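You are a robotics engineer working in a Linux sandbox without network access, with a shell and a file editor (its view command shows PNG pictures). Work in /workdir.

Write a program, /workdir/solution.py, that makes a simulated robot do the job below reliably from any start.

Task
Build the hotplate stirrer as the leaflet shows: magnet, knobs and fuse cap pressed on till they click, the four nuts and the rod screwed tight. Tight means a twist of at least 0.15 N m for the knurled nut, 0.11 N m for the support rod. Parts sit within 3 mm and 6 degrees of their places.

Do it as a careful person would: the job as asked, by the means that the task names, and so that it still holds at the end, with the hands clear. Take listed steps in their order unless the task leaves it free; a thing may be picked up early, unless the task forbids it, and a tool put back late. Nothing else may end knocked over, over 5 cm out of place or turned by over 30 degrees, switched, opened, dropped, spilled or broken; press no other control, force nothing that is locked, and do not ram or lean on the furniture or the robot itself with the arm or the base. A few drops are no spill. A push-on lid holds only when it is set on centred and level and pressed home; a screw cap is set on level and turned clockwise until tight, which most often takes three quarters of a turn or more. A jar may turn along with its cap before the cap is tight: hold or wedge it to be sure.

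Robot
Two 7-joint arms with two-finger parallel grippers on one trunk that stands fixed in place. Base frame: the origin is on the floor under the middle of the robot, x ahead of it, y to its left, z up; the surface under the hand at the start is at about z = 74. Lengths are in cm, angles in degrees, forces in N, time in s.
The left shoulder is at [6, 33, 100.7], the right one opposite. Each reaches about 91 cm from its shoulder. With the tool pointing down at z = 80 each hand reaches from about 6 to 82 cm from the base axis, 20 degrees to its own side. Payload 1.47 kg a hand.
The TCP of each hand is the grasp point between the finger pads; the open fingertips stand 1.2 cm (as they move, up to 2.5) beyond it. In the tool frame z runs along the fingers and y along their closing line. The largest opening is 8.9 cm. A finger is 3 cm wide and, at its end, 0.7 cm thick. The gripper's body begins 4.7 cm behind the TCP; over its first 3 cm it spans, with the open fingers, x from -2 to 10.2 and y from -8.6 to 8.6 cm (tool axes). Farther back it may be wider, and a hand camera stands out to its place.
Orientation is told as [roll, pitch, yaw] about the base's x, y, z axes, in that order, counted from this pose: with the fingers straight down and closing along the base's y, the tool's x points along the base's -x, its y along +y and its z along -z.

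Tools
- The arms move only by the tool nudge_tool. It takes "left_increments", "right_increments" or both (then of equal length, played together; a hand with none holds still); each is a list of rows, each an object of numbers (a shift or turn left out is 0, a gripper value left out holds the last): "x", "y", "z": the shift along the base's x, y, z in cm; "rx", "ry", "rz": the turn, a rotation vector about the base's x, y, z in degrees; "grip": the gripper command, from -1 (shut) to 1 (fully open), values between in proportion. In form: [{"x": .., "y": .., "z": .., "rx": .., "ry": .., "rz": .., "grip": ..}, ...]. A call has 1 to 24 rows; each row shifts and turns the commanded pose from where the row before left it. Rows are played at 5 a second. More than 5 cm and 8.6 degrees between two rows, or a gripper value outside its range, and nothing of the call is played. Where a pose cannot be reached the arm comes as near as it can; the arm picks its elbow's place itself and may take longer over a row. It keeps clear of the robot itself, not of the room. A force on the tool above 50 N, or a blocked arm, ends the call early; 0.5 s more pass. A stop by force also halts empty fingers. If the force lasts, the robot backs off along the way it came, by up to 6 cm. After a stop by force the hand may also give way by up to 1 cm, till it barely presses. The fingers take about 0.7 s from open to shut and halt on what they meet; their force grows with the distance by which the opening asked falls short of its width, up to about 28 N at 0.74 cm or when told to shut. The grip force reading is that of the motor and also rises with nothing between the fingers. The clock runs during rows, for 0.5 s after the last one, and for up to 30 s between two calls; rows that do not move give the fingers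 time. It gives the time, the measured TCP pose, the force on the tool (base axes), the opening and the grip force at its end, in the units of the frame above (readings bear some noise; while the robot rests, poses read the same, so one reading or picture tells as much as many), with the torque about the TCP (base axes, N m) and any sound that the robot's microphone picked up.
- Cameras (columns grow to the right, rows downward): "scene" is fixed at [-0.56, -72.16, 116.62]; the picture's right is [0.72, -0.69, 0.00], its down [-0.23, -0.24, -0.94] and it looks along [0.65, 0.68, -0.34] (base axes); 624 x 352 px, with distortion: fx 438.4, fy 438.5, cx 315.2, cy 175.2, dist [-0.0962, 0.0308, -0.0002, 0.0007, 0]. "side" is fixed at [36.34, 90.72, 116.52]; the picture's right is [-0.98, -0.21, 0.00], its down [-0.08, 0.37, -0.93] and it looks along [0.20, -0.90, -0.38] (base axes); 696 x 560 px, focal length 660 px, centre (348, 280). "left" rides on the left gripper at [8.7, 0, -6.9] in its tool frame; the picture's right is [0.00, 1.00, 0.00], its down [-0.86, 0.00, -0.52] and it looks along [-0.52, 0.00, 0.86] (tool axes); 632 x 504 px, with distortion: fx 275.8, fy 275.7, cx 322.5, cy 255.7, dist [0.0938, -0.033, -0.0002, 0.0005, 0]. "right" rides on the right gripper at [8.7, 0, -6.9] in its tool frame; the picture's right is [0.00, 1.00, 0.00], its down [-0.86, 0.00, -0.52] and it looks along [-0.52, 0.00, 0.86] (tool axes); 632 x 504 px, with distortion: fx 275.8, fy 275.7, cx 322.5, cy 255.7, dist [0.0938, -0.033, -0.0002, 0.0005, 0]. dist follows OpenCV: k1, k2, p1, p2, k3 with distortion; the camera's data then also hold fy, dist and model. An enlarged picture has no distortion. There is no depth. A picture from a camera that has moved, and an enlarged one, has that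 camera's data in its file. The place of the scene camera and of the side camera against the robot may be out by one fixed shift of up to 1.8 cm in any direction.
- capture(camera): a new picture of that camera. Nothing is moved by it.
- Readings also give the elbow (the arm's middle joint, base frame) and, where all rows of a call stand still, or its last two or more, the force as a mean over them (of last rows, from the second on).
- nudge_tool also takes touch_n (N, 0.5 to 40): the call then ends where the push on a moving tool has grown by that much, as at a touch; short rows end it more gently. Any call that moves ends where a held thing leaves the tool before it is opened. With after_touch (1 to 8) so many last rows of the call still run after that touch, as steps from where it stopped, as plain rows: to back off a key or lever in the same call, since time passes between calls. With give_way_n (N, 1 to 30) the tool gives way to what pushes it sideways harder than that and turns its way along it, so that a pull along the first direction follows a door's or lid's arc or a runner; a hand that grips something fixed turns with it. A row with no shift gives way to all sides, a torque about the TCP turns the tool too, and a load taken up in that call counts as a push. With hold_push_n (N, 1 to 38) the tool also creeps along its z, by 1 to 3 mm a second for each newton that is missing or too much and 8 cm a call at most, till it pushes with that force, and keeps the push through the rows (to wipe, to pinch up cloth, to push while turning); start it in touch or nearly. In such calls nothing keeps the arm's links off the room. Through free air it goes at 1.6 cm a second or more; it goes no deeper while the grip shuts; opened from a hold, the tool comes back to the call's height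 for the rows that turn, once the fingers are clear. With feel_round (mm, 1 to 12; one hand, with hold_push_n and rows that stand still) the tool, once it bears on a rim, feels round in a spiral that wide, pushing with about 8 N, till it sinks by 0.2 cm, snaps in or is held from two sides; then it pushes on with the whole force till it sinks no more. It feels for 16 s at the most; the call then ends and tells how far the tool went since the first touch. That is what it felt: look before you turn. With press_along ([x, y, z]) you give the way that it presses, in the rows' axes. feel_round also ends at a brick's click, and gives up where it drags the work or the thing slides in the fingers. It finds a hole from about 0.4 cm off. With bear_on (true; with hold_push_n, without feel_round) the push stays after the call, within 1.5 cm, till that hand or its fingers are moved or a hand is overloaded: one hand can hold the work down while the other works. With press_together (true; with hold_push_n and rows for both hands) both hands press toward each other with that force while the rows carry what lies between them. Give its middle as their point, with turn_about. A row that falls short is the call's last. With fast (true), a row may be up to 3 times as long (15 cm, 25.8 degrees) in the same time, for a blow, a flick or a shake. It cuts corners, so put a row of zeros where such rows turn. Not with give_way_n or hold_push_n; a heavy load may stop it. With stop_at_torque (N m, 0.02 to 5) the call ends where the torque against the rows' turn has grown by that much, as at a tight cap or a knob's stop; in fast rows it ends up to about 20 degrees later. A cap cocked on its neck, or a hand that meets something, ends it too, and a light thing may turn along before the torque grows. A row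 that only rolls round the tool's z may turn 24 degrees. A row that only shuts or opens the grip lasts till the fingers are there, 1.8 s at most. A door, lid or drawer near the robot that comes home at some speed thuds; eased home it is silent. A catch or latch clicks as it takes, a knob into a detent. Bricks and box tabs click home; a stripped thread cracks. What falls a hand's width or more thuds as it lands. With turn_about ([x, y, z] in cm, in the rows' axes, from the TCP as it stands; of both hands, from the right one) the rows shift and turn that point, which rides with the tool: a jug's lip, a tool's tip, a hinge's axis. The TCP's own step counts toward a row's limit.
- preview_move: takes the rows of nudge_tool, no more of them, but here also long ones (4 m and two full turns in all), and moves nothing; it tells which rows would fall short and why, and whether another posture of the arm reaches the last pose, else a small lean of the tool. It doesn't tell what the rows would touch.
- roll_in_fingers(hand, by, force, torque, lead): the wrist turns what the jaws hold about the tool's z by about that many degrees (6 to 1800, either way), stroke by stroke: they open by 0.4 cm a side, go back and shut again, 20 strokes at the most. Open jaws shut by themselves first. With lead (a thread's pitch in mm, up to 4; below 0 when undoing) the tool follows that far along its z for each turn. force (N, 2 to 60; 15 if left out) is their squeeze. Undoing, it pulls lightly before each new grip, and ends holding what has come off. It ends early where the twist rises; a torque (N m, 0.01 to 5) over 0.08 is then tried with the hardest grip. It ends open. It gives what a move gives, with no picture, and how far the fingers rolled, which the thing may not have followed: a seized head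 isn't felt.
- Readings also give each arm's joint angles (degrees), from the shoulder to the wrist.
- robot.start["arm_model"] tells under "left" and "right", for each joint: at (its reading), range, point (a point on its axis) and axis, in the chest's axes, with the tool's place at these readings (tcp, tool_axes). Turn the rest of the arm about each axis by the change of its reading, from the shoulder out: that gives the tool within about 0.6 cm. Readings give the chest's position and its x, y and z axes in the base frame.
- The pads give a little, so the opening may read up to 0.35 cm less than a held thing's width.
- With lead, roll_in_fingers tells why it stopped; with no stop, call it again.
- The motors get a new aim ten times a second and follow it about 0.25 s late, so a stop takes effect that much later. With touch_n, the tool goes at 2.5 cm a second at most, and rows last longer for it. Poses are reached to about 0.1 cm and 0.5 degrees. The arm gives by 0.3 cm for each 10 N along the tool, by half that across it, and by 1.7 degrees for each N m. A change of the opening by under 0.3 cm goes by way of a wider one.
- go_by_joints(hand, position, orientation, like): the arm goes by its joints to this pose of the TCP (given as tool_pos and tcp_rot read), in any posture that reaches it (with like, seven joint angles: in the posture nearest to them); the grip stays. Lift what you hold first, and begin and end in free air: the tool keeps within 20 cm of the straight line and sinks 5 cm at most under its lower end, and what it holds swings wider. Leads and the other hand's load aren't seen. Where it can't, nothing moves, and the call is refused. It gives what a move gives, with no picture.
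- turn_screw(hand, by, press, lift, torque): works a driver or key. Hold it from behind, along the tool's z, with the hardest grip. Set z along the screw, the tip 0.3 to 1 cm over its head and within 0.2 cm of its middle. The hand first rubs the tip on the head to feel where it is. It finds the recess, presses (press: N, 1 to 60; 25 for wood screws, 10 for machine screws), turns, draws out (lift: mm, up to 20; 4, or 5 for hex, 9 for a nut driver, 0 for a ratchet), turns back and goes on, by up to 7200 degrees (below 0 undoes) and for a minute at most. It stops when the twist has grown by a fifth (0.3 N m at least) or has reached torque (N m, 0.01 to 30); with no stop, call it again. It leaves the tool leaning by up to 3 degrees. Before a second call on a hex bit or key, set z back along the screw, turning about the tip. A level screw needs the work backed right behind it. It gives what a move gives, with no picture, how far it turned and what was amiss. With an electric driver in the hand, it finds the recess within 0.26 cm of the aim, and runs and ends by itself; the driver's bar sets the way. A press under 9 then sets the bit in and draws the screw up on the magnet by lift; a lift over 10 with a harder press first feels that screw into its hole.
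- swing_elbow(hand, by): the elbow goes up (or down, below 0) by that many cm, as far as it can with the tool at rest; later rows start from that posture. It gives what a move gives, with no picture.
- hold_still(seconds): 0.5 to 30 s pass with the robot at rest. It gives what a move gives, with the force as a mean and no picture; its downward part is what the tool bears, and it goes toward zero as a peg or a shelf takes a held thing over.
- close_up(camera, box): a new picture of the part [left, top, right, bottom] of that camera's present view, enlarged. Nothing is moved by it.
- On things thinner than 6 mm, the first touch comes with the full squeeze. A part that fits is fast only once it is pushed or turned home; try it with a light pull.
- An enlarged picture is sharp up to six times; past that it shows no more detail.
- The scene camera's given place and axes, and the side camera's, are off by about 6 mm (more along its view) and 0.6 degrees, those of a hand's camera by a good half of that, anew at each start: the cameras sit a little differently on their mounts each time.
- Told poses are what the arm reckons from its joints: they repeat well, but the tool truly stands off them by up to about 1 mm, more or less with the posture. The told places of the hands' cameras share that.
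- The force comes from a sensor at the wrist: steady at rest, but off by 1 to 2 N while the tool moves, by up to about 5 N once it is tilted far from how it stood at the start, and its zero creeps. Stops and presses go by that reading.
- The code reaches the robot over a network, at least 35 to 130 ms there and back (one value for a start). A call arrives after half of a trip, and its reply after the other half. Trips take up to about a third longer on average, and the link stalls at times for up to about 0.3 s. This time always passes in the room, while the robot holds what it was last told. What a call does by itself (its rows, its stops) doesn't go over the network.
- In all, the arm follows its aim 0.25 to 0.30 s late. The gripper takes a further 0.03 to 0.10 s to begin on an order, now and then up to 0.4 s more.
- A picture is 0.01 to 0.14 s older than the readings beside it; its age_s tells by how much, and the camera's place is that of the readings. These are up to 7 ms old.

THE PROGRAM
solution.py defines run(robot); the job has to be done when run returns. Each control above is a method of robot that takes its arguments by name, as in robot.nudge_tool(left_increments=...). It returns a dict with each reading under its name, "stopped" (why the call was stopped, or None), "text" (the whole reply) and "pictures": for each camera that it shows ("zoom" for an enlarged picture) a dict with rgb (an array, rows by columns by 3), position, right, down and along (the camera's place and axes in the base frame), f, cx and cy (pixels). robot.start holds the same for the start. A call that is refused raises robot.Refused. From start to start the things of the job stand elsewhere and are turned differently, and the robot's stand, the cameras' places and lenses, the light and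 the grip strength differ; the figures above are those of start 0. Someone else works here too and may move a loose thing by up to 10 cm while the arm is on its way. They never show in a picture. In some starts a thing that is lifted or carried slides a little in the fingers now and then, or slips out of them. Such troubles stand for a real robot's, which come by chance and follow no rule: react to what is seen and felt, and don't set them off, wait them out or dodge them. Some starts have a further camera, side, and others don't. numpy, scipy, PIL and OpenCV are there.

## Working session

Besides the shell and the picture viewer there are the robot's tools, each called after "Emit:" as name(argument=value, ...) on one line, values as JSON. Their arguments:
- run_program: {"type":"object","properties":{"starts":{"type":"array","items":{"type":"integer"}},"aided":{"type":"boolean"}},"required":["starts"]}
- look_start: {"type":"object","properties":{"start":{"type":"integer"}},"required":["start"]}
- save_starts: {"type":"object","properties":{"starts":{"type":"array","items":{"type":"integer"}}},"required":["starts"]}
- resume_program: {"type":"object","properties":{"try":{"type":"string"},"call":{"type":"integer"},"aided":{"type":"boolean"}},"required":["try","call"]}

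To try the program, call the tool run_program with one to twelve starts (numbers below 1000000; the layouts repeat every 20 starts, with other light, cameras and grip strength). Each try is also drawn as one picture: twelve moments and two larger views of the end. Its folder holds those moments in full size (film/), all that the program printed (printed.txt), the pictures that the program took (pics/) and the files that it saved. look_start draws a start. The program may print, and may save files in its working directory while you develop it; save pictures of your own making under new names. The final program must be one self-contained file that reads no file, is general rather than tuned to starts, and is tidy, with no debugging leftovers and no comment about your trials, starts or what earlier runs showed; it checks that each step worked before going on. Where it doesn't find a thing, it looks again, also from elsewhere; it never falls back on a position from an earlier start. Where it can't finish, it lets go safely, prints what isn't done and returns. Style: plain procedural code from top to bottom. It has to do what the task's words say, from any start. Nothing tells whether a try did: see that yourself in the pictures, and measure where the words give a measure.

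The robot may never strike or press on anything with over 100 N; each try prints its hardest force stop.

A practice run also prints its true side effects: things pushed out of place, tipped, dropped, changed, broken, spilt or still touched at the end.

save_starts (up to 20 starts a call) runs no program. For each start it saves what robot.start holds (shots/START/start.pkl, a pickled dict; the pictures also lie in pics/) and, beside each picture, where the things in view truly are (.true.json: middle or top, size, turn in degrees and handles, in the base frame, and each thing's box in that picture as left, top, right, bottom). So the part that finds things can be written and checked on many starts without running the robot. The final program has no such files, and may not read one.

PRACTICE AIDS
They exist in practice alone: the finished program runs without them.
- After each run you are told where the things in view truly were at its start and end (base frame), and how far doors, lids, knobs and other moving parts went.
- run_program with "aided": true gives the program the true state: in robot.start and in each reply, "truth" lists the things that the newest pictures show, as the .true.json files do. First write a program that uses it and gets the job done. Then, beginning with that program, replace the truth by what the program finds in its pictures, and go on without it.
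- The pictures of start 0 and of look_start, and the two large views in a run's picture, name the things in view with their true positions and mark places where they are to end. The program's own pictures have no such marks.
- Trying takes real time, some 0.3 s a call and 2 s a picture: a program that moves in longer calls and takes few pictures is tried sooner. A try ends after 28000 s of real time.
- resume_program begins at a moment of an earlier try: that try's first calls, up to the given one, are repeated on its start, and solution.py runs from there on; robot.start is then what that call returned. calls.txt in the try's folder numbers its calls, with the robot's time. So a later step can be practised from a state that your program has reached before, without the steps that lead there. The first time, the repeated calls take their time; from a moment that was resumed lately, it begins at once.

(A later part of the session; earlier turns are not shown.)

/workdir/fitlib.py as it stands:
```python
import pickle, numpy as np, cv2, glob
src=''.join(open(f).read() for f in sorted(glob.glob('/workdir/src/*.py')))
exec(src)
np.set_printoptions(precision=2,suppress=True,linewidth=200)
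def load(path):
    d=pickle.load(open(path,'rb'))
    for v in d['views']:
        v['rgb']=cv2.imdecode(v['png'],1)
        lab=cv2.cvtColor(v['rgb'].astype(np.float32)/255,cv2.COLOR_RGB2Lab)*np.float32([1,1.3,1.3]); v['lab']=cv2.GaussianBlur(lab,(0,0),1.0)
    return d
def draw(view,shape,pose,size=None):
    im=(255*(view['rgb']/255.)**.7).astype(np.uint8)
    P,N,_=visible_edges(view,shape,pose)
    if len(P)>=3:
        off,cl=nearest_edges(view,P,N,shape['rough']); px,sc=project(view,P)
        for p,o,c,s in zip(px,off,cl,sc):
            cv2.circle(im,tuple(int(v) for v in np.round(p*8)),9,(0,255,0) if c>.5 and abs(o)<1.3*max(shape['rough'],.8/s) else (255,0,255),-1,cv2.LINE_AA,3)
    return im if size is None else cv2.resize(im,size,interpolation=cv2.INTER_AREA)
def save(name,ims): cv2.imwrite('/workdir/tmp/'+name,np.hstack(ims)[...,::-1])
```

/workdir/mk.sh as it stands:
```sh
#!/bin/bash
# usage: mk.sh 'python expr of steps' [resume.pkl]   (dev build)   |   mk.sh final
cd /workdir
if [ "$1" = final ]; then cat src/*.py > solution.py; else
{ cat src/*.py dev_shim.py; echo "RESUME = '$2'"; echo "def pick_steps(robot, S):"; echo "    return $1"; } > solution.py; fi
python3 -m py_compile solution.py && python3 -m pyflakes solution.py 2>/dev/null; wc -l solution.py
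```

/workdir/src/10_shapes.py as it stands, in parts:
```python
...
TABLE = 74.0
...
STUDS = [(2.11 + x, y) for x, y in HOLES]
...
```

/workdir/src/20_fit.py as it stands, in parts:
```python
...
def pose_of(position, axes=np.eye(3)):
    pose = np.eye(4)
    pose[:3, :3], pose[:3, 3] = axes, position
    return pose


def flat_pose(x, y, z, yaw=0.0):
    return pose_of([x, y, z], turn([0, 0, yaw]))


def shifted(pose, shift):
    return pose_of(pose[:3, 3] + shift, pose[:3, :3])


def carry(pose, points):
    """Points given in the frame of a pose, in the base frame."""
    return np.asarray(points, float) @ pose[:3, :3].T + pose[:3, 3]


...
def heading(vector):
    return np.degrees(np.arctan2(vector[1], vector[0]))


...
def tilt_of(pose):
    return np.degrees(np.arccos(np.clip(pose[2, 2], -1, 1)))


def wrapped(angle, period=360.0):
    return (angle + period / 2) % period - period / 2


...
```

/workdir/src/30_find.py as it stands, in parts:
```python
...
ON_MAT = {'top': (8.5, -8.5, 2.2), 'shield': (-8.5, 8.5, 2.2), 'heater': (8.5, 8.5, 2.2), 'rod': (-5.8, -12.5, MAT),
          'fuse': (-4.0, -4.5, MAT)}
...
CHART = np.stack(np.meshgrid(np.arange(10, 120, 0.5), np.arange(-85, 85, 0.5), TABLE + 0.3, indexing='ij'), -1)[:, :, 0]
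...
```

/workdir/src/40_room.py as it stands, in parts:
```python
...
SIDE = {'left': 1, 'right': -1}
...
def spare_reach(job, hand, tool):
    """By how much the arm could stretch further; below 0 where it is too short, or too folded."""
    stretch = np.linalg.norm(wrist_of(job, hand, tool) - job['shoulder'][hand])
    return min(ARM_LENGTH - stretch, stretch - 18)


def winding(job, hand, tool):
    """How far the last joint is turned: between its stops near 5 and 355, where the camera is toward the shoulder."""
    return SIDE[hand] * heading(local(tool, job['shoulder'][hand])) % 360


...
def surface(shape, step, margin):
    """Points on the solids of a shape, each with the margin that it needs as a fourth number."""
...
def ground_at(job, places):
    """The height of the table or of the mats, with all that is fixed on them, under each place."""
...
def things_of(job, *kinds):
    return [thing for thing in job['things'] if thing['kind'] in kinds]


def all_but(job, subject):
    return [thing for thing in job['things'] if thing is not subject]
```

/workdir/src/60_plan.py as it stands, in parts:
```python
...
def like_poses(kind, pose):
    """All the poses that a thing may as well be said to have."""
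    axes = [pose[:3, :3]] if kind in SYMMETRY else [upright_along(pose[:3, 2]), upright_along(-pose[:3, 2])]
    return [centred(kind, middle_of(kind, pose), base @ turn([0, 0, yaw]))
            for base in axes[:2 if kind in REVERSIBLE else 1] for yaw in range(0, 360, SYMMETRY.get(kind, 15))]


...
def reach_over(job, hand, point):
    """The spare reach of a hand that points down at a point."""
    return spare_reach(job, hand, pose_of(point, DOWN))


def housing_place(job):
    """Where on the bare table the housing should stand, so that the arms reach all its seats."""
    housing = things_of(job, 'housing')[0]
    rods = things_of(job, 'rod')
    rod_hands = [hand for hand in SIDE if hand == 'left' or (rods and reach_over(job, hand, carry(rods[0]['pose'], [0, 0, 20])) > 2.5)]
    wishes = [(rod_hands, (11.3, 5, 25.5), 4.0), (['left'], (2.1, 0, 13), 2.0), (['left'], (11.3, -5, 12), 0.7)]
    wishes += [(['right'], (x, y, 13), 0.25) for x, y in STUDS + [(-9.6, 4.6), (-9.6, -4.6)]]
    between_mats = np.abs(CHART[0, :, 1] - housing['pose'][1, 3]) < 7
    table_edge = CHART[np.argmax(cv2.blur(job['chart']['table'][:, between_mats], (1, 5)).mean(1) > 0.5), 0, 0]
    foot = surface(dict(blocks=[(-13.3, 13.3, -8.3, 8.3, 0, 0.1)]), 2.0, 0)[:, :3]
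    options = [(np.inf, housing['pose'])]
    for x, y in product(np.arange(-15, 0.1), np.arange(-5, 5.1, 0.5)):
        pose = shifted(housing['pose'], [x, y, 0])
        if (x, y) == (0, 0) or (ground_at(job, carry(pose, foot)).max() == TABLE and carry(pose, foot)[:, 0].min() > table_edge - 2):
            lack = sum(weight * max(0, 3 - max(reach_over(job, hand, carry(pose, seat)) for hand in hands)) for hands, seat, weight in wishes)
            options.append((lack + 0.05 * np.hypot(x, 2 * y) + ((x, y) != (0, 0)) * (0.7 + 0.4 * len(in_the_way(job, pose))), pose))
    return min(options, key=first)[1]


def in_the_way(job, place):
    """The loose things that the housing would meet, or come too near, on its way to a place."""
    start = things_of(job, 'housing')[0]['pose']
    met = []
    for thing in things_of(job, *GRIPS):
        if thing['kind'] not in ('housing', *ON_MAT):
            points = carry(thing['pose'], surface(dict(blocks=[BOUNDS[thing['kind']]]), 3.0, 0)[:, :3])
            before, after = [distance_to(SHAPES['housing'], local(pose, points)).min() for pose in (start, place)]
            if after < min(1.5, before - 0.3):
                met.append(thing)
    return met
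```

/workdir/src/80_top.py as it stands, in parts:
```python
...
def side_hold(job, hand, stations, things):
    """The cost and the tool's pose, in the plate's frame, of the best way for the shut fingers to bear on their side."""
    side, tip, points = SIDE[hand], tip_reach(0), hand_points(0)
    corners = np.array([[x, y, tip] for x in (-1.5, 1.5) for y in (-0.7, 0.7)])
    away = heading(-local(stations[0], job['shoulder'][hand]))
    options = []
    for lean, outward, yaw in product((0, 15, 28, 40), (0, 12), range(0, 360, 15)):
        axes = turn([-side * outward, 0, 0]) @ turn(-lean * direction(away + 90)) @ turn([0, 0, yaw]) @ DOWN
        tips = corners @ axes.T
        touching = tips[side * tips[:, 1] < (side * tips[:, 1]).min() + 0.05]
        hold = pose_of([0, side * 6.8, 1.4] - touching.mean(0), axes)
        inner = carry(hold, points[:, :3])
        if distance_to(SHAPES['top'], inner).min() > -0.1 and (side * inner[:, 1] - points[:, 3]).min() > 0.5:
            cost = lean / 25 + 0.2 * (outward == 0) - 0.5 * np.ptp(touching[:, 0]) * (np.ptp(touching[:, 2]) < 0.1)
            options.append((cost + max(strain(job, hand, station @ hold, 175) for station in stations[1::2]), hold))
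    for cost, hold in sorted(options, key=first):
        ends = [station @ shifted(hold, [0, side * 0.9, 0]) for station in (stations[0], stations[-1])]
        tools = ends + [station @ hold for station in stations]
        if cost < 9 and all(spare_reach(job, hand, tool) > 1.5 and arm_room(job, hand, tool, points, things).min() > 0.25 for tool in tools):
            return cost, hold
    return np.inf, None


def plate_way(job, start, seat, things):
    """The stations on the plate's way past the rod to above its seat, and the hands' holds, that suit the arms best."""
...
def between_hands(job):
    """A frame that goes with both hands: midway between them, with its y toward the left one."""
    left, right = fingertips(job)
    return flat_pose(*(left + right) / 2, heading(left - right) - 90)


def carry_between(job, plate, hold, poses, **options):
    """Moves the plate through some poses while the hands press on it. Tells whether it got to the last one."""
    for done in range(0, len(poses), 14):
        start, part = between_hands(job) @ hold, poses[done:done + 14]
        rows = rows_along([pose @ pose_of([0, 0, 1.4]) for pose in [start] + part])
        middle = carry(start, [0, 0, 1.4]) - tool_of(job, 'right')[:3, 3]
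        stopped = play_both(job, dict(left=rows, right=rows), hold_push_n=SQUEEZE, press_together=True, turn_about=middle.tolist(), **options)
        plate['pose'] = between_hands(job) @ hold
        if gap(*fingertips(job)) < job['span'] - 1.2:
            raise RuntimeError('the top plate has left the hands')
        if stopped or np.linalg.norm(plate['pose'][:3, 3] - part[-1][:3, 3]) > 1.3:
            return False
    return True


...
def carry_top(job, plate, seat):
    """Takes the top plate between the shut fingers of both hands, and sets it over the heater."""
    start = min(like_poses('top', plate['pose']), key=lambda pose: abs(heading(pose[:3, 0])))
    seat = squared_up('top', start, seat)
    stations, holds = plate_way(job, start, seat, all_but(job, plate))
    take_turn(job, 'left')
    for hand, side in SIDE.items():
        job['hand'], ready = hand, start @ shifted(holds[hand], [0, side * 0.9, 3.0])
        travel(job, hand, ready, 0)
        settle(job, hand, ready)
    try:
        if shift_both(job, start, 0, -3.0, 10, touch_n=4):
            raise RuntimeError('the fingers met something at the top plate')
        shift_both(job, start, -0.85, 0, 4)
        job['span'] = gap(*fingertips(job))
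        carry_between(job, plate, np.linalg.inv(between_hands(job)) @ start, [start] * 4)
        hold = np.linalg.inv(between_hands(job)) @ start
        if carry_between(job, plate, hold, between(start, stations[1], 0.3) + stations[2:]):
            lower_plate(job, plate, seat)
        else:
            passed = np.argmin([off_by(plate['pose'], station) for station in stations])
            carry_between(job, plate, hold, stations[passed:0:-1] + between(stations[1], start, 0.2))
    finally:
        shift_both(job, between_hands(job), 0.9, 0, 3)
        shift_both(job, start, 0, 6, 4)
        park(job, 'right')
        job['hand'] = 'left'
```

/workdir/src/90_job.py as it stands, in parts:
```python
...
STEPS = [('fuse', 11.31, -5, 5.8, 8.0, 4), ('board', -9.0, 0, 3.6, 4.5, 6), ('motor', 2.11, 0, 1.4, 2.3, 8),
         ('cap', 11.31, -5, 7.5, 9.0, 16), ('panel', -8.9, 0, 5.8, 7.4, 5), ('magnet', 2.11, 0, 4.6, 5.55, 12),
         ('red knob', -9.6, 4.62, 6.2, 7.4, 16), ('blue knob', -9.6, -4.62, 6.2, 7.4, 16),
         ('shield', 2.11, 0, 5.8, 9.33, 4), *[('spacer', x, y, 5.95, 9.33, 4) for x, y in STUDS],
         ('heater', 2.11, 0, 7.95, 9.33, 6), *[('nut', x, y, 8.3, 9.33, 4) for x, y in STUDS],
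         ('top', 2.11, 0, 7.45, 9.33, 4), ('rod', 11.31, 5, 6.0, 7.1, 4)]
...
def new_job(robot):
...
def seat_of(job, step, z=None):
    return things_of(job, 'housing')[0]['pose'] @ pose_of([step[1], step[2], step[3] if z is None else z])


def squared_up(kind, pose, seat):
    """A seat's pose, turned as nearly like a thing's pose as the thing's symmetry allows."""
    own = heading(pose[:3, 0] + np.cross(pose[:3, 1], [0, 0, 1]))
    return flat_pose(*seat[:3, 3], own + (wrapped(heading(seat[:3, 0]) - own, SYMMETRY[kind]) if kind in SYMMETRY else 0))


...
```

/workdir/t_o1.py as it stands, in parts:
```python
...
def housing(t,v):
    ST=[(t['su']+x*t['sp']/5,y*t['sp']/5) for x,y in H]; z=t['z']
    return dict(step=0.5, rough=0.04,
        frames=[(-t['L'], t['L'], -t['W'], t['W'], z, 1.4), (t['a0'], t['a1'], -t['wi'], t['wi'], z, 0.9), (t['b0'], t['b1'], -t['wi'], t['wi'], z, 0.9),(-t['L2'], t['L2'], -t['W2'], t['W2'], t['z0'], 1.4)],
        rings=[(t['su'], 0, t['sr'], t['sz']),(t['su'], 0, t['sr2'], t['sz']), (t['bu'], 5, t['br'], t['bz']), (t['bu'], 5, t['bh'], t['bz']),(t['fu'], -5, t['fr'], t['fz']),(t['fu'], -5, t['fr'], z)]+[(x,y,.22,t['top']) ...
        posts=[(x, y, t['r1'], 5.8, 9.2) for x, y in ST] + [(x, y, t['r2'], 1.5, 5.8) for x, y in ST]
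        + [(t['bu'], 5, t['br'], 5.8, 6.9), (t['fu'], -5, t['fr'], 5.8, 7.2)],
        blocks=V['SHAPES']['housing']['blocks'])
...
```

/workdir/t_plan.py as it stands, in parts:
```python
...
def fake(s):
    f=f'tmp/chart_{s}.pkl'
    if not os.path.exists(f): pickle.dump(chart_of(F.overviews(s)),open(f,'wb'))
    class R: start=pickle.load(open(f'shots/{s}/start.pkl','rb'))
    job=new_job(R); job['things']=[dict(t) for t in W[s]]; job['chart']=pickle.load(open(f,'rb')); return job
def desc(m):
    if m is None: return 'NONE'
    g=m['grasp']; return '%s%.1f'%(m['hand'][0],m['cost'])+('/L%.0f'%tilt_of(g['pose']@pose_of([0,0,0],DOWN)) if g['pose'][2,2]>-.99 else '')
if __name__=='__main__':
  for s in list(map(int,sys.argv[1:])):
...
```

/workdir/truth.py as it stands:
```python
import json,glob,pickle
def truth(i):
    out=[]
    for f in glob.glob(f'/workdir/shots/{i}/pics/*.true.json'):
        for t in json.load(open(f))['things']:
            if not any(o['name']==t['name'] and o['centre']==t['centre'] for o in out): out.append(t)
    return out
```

```bash
cd /workdir; cat > t_top.py <<'E'
import sys
from t_plan import *
for s in map(int,sys.argv[1:]):
    job=fake(s); H=things_of(job,'housing')[0]; H['pose']=housing_place(job)
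    for step in STEPS[:18]:
        loose=[t for t in things_of(job,step[0]) if 'seat' not in t]
        if loose: loose[0]['pose']=seat_of(job,step); loose[0]['seat']=0
    t=things_of(job,'top')[0]; st=min(like_poses('top',t['pose']),key=lambda p:abs(heading(p[:3,0]))); se=squared_up('top',st,seat_of(job,STEPS[18]))
    rod=things_of(job,'rod')[0]
    print(s,'top',st[:3,3].round(1),round(tilt_of(st),1),'seat',se[:3,3].round(1),round(heading(se[:3,0])),'rod',rod['pose'][:3,3].round(1),end=' ')
    for h in SIDE: print(h,[round(side_hold(job,h,[p,p],all_but(job,t))[0],1) for p in (st,se)],end=' ')
    try:
        S_,H_=plate_way(job,st,se,all_but(job,t)); print(' '.join('%s lean%.0f spare%.1f w%.0f-%.0f'%(h[0],180-tilt_of(H_[h]),min(spare_reach(job,h,p@H_[h]) for p in S_),min(winding(job,h,p@H_[h]) for p in S_),max(winding(job,h,p@H_[h]) for p in S_)) for h in SIDE)+' aside%.0f'%(min(p[1,3] for p in S_)-se[1,3]))
    except RuntimeError: print('NOWAY')
E
python3 t_top.py 0 2 10 11 14 16 8 7
```

```text
0 top [62.3 21.4 76.1] 0.0 seat [56.1  3.5 81.4] 0 rod [47.8 18.1 74.5] left [np.float64(-1.5), np.float64(-1.4)] right [inf, np.float64(-1.4)] NOWAY
2 top [66.7 23.8 75.9] 0.0 seat [55.7  3.  81.3] -2 rod [52.3 19.4 75. ] left [np.float64(-1.5), np.float64(-1.2)] right [np.float64(1.9), np.float64(-1.4)] NOWAY
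10 top [64.3 10.4 76.2] 0.0 seat [48.8 -6.6 81.4] 1 rod [49.7  6.5 75.3] left [np.float64(-1.4), np.float64(3.1)] right [np.float64(-1.4), np.float64(-1.4)] NOWAY
11 top [58.4 26.6 76.2] 0.0 seat [55.4  8.2 81.3] 3 rod [44.2 22.6 74.6] left [np.float64(-1.5), np.float64(-1.4)] right [inf, np.float64(-1.4)] NOWAY
14 top [63.5 16.4 76.1] 0.0 seat [52.6 -1.8 81.4] -1 rod [49.  12.4 75. ] left [np.float64(-1.4), np.float64(-0.1)] right [inf, np.float64(-1.4)] NOWAY
16 top [68.5 21.4 76.1] 0.0 seat [55.5  3.1 81.5] 2 rod [54.  17.4 75.1] left [np.float64(-1.5), inf] right [np.float64(1.4), np.float64(-1.4)] NOWAY
8 top [73.4 21.5 76.3] 0.0 seat [58.   3.8 81.5] 6 rod [59.1 17.5 74.7] left [np.float64(-1.5), np.float64(1.4)] right [np.float64(1.9), np.float64(-1.4)] l lean28 spare11.5 w181-215 r lean37 spare3.2 w201-224 aside-2
7 top [71.5 12.2 76.2] 0.0 seat [ 57.4 -10.9  81.4] 1 rod [57.1  7.7 75.3] left [np.float64(-1.4), np.float64(-1.4)] right [np.float64(0.7), np.float64(-1.4)] l lean12 spare3.0 w189-213 r lean24 spare6.1 w157-174 aside0
```

```bash
cd /workdir; python3 - <<'E'
from truth import truth
import numpy as np
for i in range(20):
    T={t['name']:t for t in truth(i)}
    h=T['hotplate housing']; l=T['white top plate']
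    names=[n for n in T if 'mat' in n or 'tray' in n]
    print(i,'housing',h['centre'][:2],round((h['yaw']+90+180)%360-180),'lid',l['centre'][:2],round((l['yaw']+45)%90-45),'d',np.round(np.array(l['centre'][:2])-h['centre'][:2],1),[(n[:12],T[n]['centre'][:2]) for n in names][:2])
E
```

```text
0 housing [55.9, 2.0] 0 lid [62.2, 21.4] -3 d [ 6.3 19.4] []
1 housing [62.9, 8.1] -4 lid [68.9, 27.2] 1 d [ 6.  19.1] []
2 housing [58.5, 1.6] -2 lid [66.9, 23.8] 2 d [ 8.4 22.2] []
3 housing [51.4, 13.4] 1 lid [59.6, 33.7] 1 d [ 8.2 20.3] []
4 housing [46.0, -3.0] 0 lid [55.0, 16.5] 1 d [ 9.  19.5] []
5 housing [57.4, 2.3] 6 lid [65.2, 22.7] 1 d [ 7.8 20.4] []
6 housing [61.1, 7.3] -2 lid [70.3, 28.3] 2 d [ 9.2 21. ] []
7 housing [67.1, -7.4] 1 lid [71.4, 12.2] 2 d [ 4.3 19.6] []
8 housing [57.8, 2.6] 6 lid [73.5, 21.5] 0 d [15.7 18.9] []
9 housing [56.2, 2.6] 3 lid [64.7, 22.9] 5 d [ 8.5 20.3] []
10 housing [54.7, -8.1] 1 lid [64.2, 10.4] 0 d [ 9.5 18.5] []
11 housing [53.2, 8.0] 3 lid [58.5, 26.5] 0 d [ 5.3 18.5] []
12 housing [46.3, -1.6] 1 lid [53.5, 16.5] 0 d [ 7.2 18.1] []
13 housing [62.2, -2.3] -176 lid [73.6, 18.0] 4 d [11.4 20.3] []
14 housing [53.6, -2.7] 0 lid [63.5, 16.5] 0 d [ 9.9 19.2] []
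15 housing [61.9, 2.8] -2 lid [68.3, 21.9] 1 d [ 6.4 19.1] []
16 housing [60.5, 3.7] 2 lid [68.5, 21.5] 0 d [ 8.  17.8] []
17 housing [58.1, -6.8] -3 lid [63.0, 12.3] -1 d [ 4.9 19.1] []
18 housing [61.0, 2.1] 5 lid [66.5, 20.9] -1 d [ 5.5 18.8] []
19 housing [59.0, 2.3] -5 lid [69.7, 21.3] -2 d [10.7 19. ] []
```

```bash
cd /workdir; python3 - <<'E'
def sub(f,a,b,n=1):
    s=open('src/'+f).read(); assert s.count(a)>=1,(f,a); open('src/'+f,'w').write(s.replace(a,b) if n==0 else s.replace(a,b,n))
sub('80_top.py',"side * 6.8, 1.4]","side * 6.8, 1.5]")
sub('80_top.py',"product((0, 15, 28, 40), (0, 12), range(0, 360, 15))","product((0, 10, 20, 30, 40), (0, 10), range(0, 360, 15))")
sub('80_top.py',"ends = [station @ shifted(hold, [0, side * 0.9, 0]) for station in (stations[0], stations[-1])]","ends = [stations[0] @ shifted(hold, [0, side * 0.7, 0]), stations[-1] @ shifted(hold, [0, side * 0.3, 0])]")
E
cat > t_top2.py <<'E'
import sys,pickle
from fitlib import *
from truth import truth
def world(i,x,y,yaw=None):
    T={t['name']:t for t in truth(i)}
    h=T['hotplate housing']; l=T['white top plate']; he=T['heater plate']
    class R: start=pickle.load(open(f'shots/{i}/start.pkl','rb'))
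    job=new_job(R); ly=wrapped(l['yaw'],90); my=heading(np.array(he['centre'])-l['centre'])-90
    mat=flat_pose(*l['centre'][:2],74,my)@pose_of([-8.5,8.5,0])
    H=flat_pose(h['centre'][0]+x,h['centre'][1]+y,74,wrapped(h['yaw']+90))
    job['things']=[dict(kind='plates mat',pose=mat),dict(kind='rod',pose=mat@pose_of(ON_MAT['rod'])),dict(kind='housing',pose=H)]
    job['things']+=[dict(kind=s[0],pose=seat_of(job,s)) for s in STEPS[:18] if s[0] in('cap','panel','red knob','blue knob','heater','nut')]
    st=flat_pose(*l['centre'][:2],76.2,ly)
    return job,st,squared_up('top',st,seat_of(job,STEPS[18]))
def ok(job,st,se):
    hover=shifted(se,[0,0,3]); return ''.join('.' if side_hold(job,h,[st,st,se,se],job['things'])[0]<9 else h[0] for h in SIDE)
if __name__=='__main__':
  for i in map(int,sys.argv[1:]):
    job,st,se=world(i,0,0); hx=things_of(job,'housing')[0]['pose'][0,3]; hy=things_of(job,'housing')[0]['pose'][1,3]
    xs=[x for x in (58,55,52,49,46) if x<hx+1.5]
    print(i,'lid',st[:2,3],'dy0 %.1f'%(st[1,3]-hy),' | '.join('x%d '%x+' '.join(ok(*world(i,x-hx,st[1,3]-dy-hy)) for dy in (18,19,20,21,22)) for x in xs),flush=True)
E
(python3 t_top2.py 0 1 2 3 4 5 6 7 8 9 > tmp/p1.txt 2>&1 & python3 t_top2.py 10 11 12 13 14 15 16 17 18 19 > tmp/p2.txt 2>&1; wait); cat tmp/p1.txt tmp/p2.txt
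```

```text
0 lid [62.2 21.4] dy0 19.4 x55 .r .r .. .. .. | x52 .r .. .. .. .. | x49 .. .. .. .. .. | x46 .. .. .. .. ..
1 lid [68.9 27.2] dy0 19.1 x58 .r .r .r .r .r | x55 .r .r .r .. .. | x52 .. .. .. .. .. | x49 .. .. .. .. .. | x46 .. .. .. .. ..
2 lid [66.9 23.8] dy0 22.2 x58 .r .r .. .. .. | x55 .r .r .. .. .. | x52 .. .. .. .. .. | x49 .. .. .. .. .. | x46 .. .. .. .. ..
3 lid [59.6 33.7] dy0 20.3 x52 .r .r .r .r .r | x49 .r .r .r .r .. | x46 .r .r .. .. ..
4 lid [55.  16.5] dy0 19.5 x46 .r .. .. .. ..
5 lid [65.2 22.7] dy0 20.4 x58 .r .r .r .r .. | x55 .r .r .. .. .. | x52 .. .. .. .. .. | x49 .. .. .. .. .. | x46 .. .. .. .. ..
6 lid [70.3 28.3] dy0 21.0 x58 .r .r .r .r .r | x55 lr .r .r .r .r | x52 .. .. .. .. .. | x49 .. .. .. .. .. | x46 .. .. .. .. ..
7 lid [71.4 12.2] dy0 19.6 x58 .. .. .. .. .. | x55 .. .. .. .. .. | x52 .. .. .. .. .. | x49 .. .. .. .. .. | x46 .. .. .. .. ..
8 lid [73.5 21.5] dy0 18.9 x58 .. .. .. .. .. | x55 .. .. .. .. .. | x52 .. .. .. .. .. | x49 .. .. .. .. .. | x46 .. .. .. .. ..
9 lid [64.7 22.9] dy0 20.3 x55 .r .r .. .. .. | x52 l. .. .. .. .. | x49 .. .. .. .. .. | x46 .. .. .. .. ..
10 lid [64.2 10.4] dy0 18.5 x55 .r .. .. .. .. | x52 .. .. .. .. .. | x49 .. .. .. .. .. | x46 .. .. .. .. ..
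11 lid [58.5 26.5] dy0 18.5 x52 .r .r .. .. .. | x49 .r .r .. .. .. | x46 .r .. .. .. ..
12 lid [53.5 16.5] dy0 18.1 x46 .r .. .. .. ..
13 lid [73.6 18. ] dy0 20.3 x58 .. .. .. .. .. | x55 .. .. .. .. .. | x52 .. .. .. .. .. | x49 .. .. .. .. .. | x46 .. .. .. .. ..
14 lid [63.5 16.5] dy0 19.2 x55 .r .. .. .. .. | x52 .r .. .. .. .. | x49 .. .. .. .. .. | x46 .. .. .. .. ..
15 lid [68.3 21.9] dy0 19.1 x58 .r .r .. .. .. | x55 .r .r .. .. .. | x52 .. .. .. .. .. | x49 .. .. .. .. .. | x46 .. .. .. .. ..
16 lid [68.5 21.5] dy0 17.8 x58 .r .r .r .. .. | x55 .r .r .. .. .. | x52 .. .. .. .. .. | x49 .. .. .. .. .. | x46 .. .. .. .. ..
17 lid [63.  12.3] dy0 19.1 x58 .r .. .. .. .. | x55 .r .. .. .. .. | x52 .. .. .. .. .. | x49 .. .. .. .. .. | x46 .. .. .. .. ..
18 lid [66.5 20.9] dy0 18.8 x58 .r .r .. .. .. | x55 .r .r .. .. .. | x52 .. .. .. .. .. | x49 .. .. .. .. .. | x46 .. .. .. .. ..
19 lid [69.7 21.3] dy0 19.0 x58 .r .r .. .. .. | x55 .r .. .. .. .. | x52 .. .. .. .. .. | x49 .. .. .. .. .. | x46 .. .. .. .. ..
```

```bash
cd /workdir; python3 - <<'E'
from t_plan import *
for s in sorted(W):
    job=fake(s); housing=things_of(job,'housing')[0]
    bm=np.abs(CHART[0,:,1]-housing['pose'][1,3])<7
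    te=CHART[np.argmax(cv2.blur(job['chart']['table'][:,bm],(1,5)).mean(1)>0.5),0,0]
    print(s,'edge',te,'housing',housing['pose'][:2,3].round(1),'mats',[t['pose'][:2,3].round(1) for t in things_of(job,'plates mat','parts mat')],'lid',things_of(job,'top')[0]['pose'][:2,3].round(1))
E
python3 - <<'E'
import cv2,numpy as np
ims=[cv2.imread(f'/workdir/shots/{i}/pics/000_{c}.png') for i,c in ((3,'left'),(3,'right'),(12,'left'),(12,'right'))]
cv2.imwrite('/workdir/tmp/m.png',np.hstack([cv2.resize(i,(420,336)) for i in ims]))
E
```

```text
0 edge 34.0 housing [56.  2.] mats [array([54.1, 30.3]), array([ 56.7, -27.1])] lid [62.3 21.4]
1 edge 39.0 housing [63.  8.] mats [array([60.2, 35.4]), array([ 58.4, -22. ])] lid [69.  27.1]
2 edge 38.5 housing [58.6  1.5] mats [array([57.7, 32.1]), array([ 59.8, -26.1])] lid [66.7 23.8]
4 edge 24.5 housing [45.9 -3.1] mats [array([46.3, 24.9]), array([ 44.9, -31.1])] lid [55.  16.4]
7 edge 43.5 housing [67.3 -7.4] mats [array([62.8, 20.5]), array([ 65.2, -36. ])] lid [71.5 12.2]
8 edge 43.5 housing [57.9  2.6] mats [array([65., 30.]), array([ 64.9, -26. ])] lid [73.4 21.5]
10 edge 34.5 housing [54.7 -8.1] mats [array([55.8, 19. ]), array([ 54.9, -35.9])] lid [64.3 10.4]
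11 edge 29.5 housing [53.3  8. ] mats [array([49.9, 35.1]), array([ 49.9, -21. ])] lid [58.4 26.6]
13 edge 43.5 housing [62.1 -2.4] mats [array([64.5, 25.7]), array([ 65., -31.])] lid [73.5 17.9]
14 edge 34.0 housing [53.5 -2.7] mats [array([54.9, 24.9]), array([ 54.7, -30.9])] lid [63.5 16.4]
15 edge 39.0 housing [61.9  2.8] mats [array([59.6, 30.2]), array([ 59.9, -26. ])] lid [68.4 21.9]
16 edge 38.5 housing [60.4  3.5] mats [array([59.7, 29.9]), array([ 59.7, -26.1])] lid [68.5 21.4]
```

View /workdir/tmp/m.png

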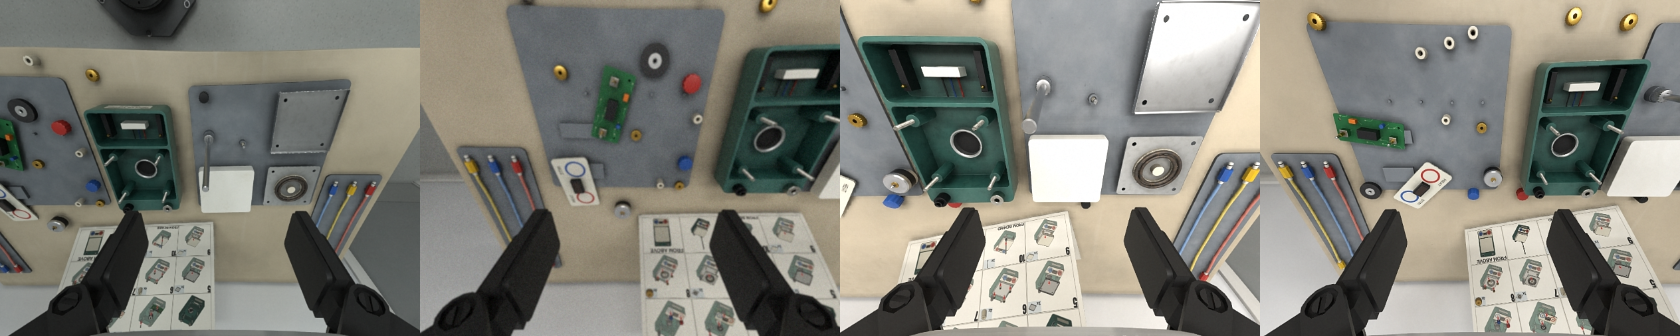

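```bash
cd /workdir; cat > ed.py <<'E'
def sub(f,a,b,n=1):
    s=open('/workdir/src/'+f).read(); assert s.count(a)>=1,(f,a); open('/workdir/src/'+f,'w').write(s.replace(a,b) if n==0 else s.replace(a,b,n))
def cut(f,start,end,new):
    s=open('/workdir/src/'+f).read(); i=s.index(start); j=s.index(end,i) if end else len(s); open('/workdir/src/'+f,'w').write(s[:i]+new+s[j:])
E
python3 - <<'E'
from ed import *
cut('60_plan.py','def housing_place','def in_the_way','''def housing_place(job):
    """Where on the bare table the housing should stand, so that the arms reach all its seats and the top plate."""
    housing = things_of(job, 'housing')[0]
    rods = things_of(job, 'rod')
    rod_hands = [hand for hand in SIDE if hand == 'left' or (rods and reach_over(job, hand, carry(rods[0]['pose'], [0, 0, 20])) > 2.5)]
    wishes = [(rod_hands, (11.3, 5, 25.5), 4.0), (['left'], (2.1, 0, 13), 2.0), (['left'], (11.3, -5, 12), 0.7)]
    wishes += [(['right'], (x, y, 13), 0.25) for x, y in STUDS + [(-9.6, 4.6), (-9.6, -4.6)]]
    # The farther the right hand must lean to get at the top plate, the more room it needs in front of it.
    corner = np.full(2, np.inf)
    for plate in things_of(job, 'top'):
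        lack = max(0, 2.5 - reach_over(job, 'right', plate['pose'][:3, 3] + [0, -7.5, 4]))
        corner = plate['pose'][:2, 3] - [min(17.5, 11.5 + 0.6 * lack), 20]
    between_mats = np.abs(CHART[0, :, 1] - housing['pose'][1, 3]) < 7
    table_edge = CHART[np.argmax(cv2.blur(job['chart']['table'][:, between_mats], (1, 5)).mean(1) > 0.5), 0, 0]
    foot = surface(dict(blocks=[(-13.3, 13.3, -8.3, 8.3, 0, 0.1)]), 2.0, 0)[:, :3]
    options = [(np.inf, housing['pose'])]
    for x, y in product(np.arange(-18, 0.1), np.arange(-5, 5.1, 0.5)):
        pose = shifted(housing['pose'], [x, y, 0])
        if (x, y) == (0, 0) or (ground_at(job, carry(pose, foot)).max() == TABLE and carry(pose, foot)[:, 0].min() > table_edge - 2):
            cost = sum(weight * max(0, 3 - max(reach_over(job, hand, carry(pose, seat)) for hand in hands)) for hands, seat, weight in wishes)
            cost += np.maximum(0, pose[:2, 3] - corner).sum() + 0.05 * np.hypot(x, 2 * y)
            options.append((cost + ((x, y) != (0, 0)) * (0.7 + 0.4 * len(in_the_way(job, pose))), pose))
    return min(options, key=first)[1]


''')
sub('80_top.py',"side * 0.9, 3.0","side * 0.7, 3.0")
sub('80_top.py',"start, -0.85, 0, 4","start, -0.65, 0, 4")
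sub('80_top.py',"between_hands(job), 0.9, 0, 3","between_hands(job), 0.6, 0, 3")
sub('80_top.py',"pose @ pose_of([0, 0, 1.4])","pose @ pose_of([0, 0, 1.5])")
sub('80_top.py',"carry(start, [0, 0, 1.4])","carry(start, [0, 0, 1.5])")
s=open('t_plan.py').read()
s=s.replace("job['chart']=pickle.load(open(f,'rb')); return job","job['chart']=pickle.load(open(f,'rb'))\n    for t in job['things']:\n        if t['kind']=='top': t['pose'][2,3]=76.2\n        if t['kind']=='housing': t['pose'][2,3]=74\n    return job")
open('t_plan.py','w').write(s)
E
./mk.sh S; (python3 t_plan.py 0 1 2 4 7 8 > tmp/p1.txt 2>&1 & python3 t_plan.py 10 11 13 14 15 16 > tmp/p2.txt 2>&1; wait); cat tmp/p1.txt tmp/p2.txt | sed 's/(15, 339)//g; s/(339, 15)//g'
```

```text
1754 solution.py
start 0 housing [56.  2.] -> [-8. -1.] ['red knob', 'spacer'] 1.6s aside l0.4 [ 47.5 -15.   74.6] aside l0.5 [41.  18.5 74.6] drag l0.3
fuse:l0.0 boar:r0.8 moto:r0.5 cap:l0.2 pane:r0.8 magn:r0.5 red :l0.3 blue:r0.8 shie:l0.3 spac:l0.4 spac:l0.0 spac:l0.4 spac:r0.5 heat:l0.3 nut:l0.1 nut:r1.2 nut:r1.3 nut:r1.9 top:l lean10 spare14.0 w177-208 r lean10 spare1.6 w202-221 aside-2[3s] rod:l0.9 
start 1 housing [63.  8.] -> [-12.   -1.5] ['blue knob', 'nut'] 1.7s aside l1.1 [41.5 18.5 74. ] aside r1.0 [61.  -9.5 74.6] drag l0.3
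fuse:l0.1 boar:r0.9 moto:r1.7/L15 cap:l0.1 pane:r0.8 magn:NONE>NONE>NONE>NONE> red :l0.3 blue:l1.1 shie:l0.3 spac:r0.6 spac:l0.1 spac:r0.4 spac:r1.5/L15 heat:l0.3 nut:r1.6 nut:r1.2 nut:r0.4 nut:r1.2 top:l lean10 spare7.9 w176-197 r lean37 spare3.8 w218-229 aside-2[3s] rod:l0.9 
start 2 housing [58.6  1.5] -> [-8.  0.] [] 1.5s drag l0.3
fuse:l0.0 boar:r0.8 moto:r5.1/L35[8s] cap:MISSING pane:r0.8 magn:NONE>r2.9>r0.4[3s] red :r0.7 blue:NONE>r3.4/L15>r0.8 shie:l0.3 spac:l0.0 spac:l0.0 spac:r0.5 spac:r0.5 heat:l0.3 nut:r1.2 nut:r1.3 nut:r1.2 nut:r1.9 top:l lean10 spare10.4 w179-205 r lean28 spare5.9 w169-184 aside-2[3s] rod:l0.9 
start 4 housing [45.9 -3.1] -> [-3.  -0.5] [] 1.4s drag l0.3
fuse:l0.0 boar:r0.8 moto:r0.5 cap:l0.1 pane:r1.4 magn:r1.2 red :l0.3 blue:l0.3 shie:l0.3 spac:l0.8/L15 spac:r1.4 spac:r0.5 spac:r0.5 heat:l0.3 nut:l0.8 nut:r2.4 nut:l1.1(285, 15) nut:r1.3 top:l lean10 spare15.4 w186-216 r lean10 spare9.6 w199-218 aside-2[3s] rod:l0.8 
start 7 housing [67.3 -7.4] -> [-12.   -3.5] ['nut', 'cap', 'spacer'] 1.6s aside r2.2 [ 64.5 -24.5  74.6] aside l0.7 [ 46.  -22.5  74. ] aside r0.8 [ 56.5 -25.   74.6] drag l0.7
fuse:r1.3/L15 boar:r1.4 moto:r1.9/L15 cap:r0.7 pane:MISSING magn:r0.5 red :r0.5 blue:r0.5 shie:l0.3 spac:r0.7 spac:r0.5 spac:r1.7/L15 spac:r4.1/L35[4s] heat:l0.3 nut:r1.3 nut:r1.2 nut:r0.6 nut:r1.6 top:l lean10 spare2.5 w190-214 r lean18 spare3.7 w174-191 aside0[3s] rod:r2.6 
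start 8 housing [57.9  2.6] -> [-2.  1.] [] 0.3s drag l0.3
fuse:l1.1/L15 boar:r0.8 moto:r0.5 cap:l1.1 pane:r5.0/L35 magn:NONE>r2.6>r0.5 red :NONE>r4.4/L35>r0.7 blue:r0.8 shie:l0.3 spac:l0.0 spac:r0.5 spac:r1.7/L15 spac:MISSING heat:l0.3 nut:NONE>r2.6>l0.1(285, 15)[3s] nut:r1.2 nut:r1.2(186, 339) nut:r1.5 top:l lean0 spare4.8 w168-196 r lean37 spare3.5 w202-225 aside-2[8s] rod:l1.4 
start 10 housing [54.7 -8.1] -> [-8.  -1.5] ['red knob', 'spacer'] 1.0s aside l0.6 [43.5 15.5 74.6] aside l0.2 [43.   6.5 74.6] drag l0.4
fuse:r0.5 boar:r0.8 moto:l0.3 cap:l1.3 pane:r3.6/L15 magn:r0.5 red :l0.3 blue:r0.7 shie:l0.3 spac:l0.1 spac:r0.6 spac:r0.5 spac:r0.5 heat:l0.4 nut:l0.1 nut:r1.2 nut:r1.3 nut:r2.0 top:l lean0 spare6.0 w194-222 r lean10 spare5.3 w191-210 aside-2[3s] rod:l0.9 
start 11 housing [53.3  8. ] -> [-9.  -1.5] ['blue knob'] 1.4s aside l0.4 [49.5 -9.  74.6] drag l0.4
fuse:l0.0 boar:r0.9 moto:l0.1 cap:l0.1 pane:r0.7 magn:r2.5 red :l0.4 blue:l0.3 shie:l0.3 spac:l0.1 spac:l0.1 spac:r0.4 spac:r0.4 heat:l0.3 nut:r1.2 nut:r1.2 nut:l0.8 nut:r1.2 top:l lean0 spare14.8 w179-211 r lean19 spare6.5 w172-192 aside-2[3s] rod:l0.9 
start 13 housing [62.1 -2.4] -> [-6. -1.] [] 0.9s drag r0.9
fuse:l0.1 boar:r1.3 moto:r6.1/L35>l3.8/L35>l0.2[12s] cap:NONE>l2.7/L15>l2.6[9s] pane:r2.4 magn:r0.6 red :r0.9 blue:r1.1 shie:l0.4 spac:r0.5 spac:r0.7 spac:r2.0/L15 spac:MISSING heat:l0.4 nut:r1.2 nut:r1.2 nut:r1.2 nut:r1.2(150, 339) top:l lean10 spare4.6 w187-214 r lean27 spare3.0 w158-175 aside-2[3s] rod:l0.9 
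start 14 housing [53.5 -2.7] -> [-4.  -0.5] [] 1.2s drag l0.3
fuse:l0.4 boar:r0.8 moto:r0.7 cap:l0.4 pane:r1.6 magn:r0.5 red :r0.8 blue:r1.0 shie:l0.3 spac:r0.5 spac:l0.3 spac:r0.5 spac:l1.3/L15 heat:l0.3 nut:r1.2 nut:l1.0 nut:r1.2(168, 339) nut:r1.2 top:l lean0 spare5.8 w189-213 r lean10 spare2.9 w197-214 aside-2[3s] rod:l0.9 
start 15 housing [61.9  2.8] -> [-11.   -0.5] ['magnet', 'cap', 'spacer'] 1.4s aside l0.6 [ 50.5 -15.   74.6] aside l0.7 [46.5 16.5 74.6] aside l0.8 [41.  13.5 74. ] drag l0.3
fuse:l0.1 boar:l1.0 moto:r0.5 cap:l0.1 pane:r4.0/L15 magn:l0.0 red :l0.3 blue:r0.8 shie:l0.3 spac:l0.3 spac:l0.0 spac:r0.5 spac:r1.0 heat:l0.3 nut:r1.5(132, 339) nut:r1.2 nut:r1.2 nut:r2.4 top:l lean0 spare7.8 w185-206 r lean27 spare5.7 w170-183 aside-2[3s] rod:l0.9 
start 16 housing [60.4  3.5] -> [-9.  -2.5] ['nut'] 1.2s aside l0.3 [ 47.5 -13.5  74.6] drag l0.3
fuse:l0.0 boar:r1.2 moto:r5.0/L35[8s] cap:l0.0 pane:r0.8 magn:r0.5 red :r0.8 blue:NONE>r6.0/L35>r0.7[4s] shie:l0.3 spac:r0.5 spac:l0.0 spac:r0.5 spac:l5.0/L35 heat:l0.3 nut:l0.0 nut:NONE>r2.8>r0.5[4s] nut:r1.2 nut:r1.9 top:l lean10 spare8.6 w180-209 r lean28 spare6.1 w164-184 aside-2[3s] rod:l0.9 
```

```bash
cd /workdir; ./mk.sh "S[19:]"
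```

```text
1754 solution.py
```

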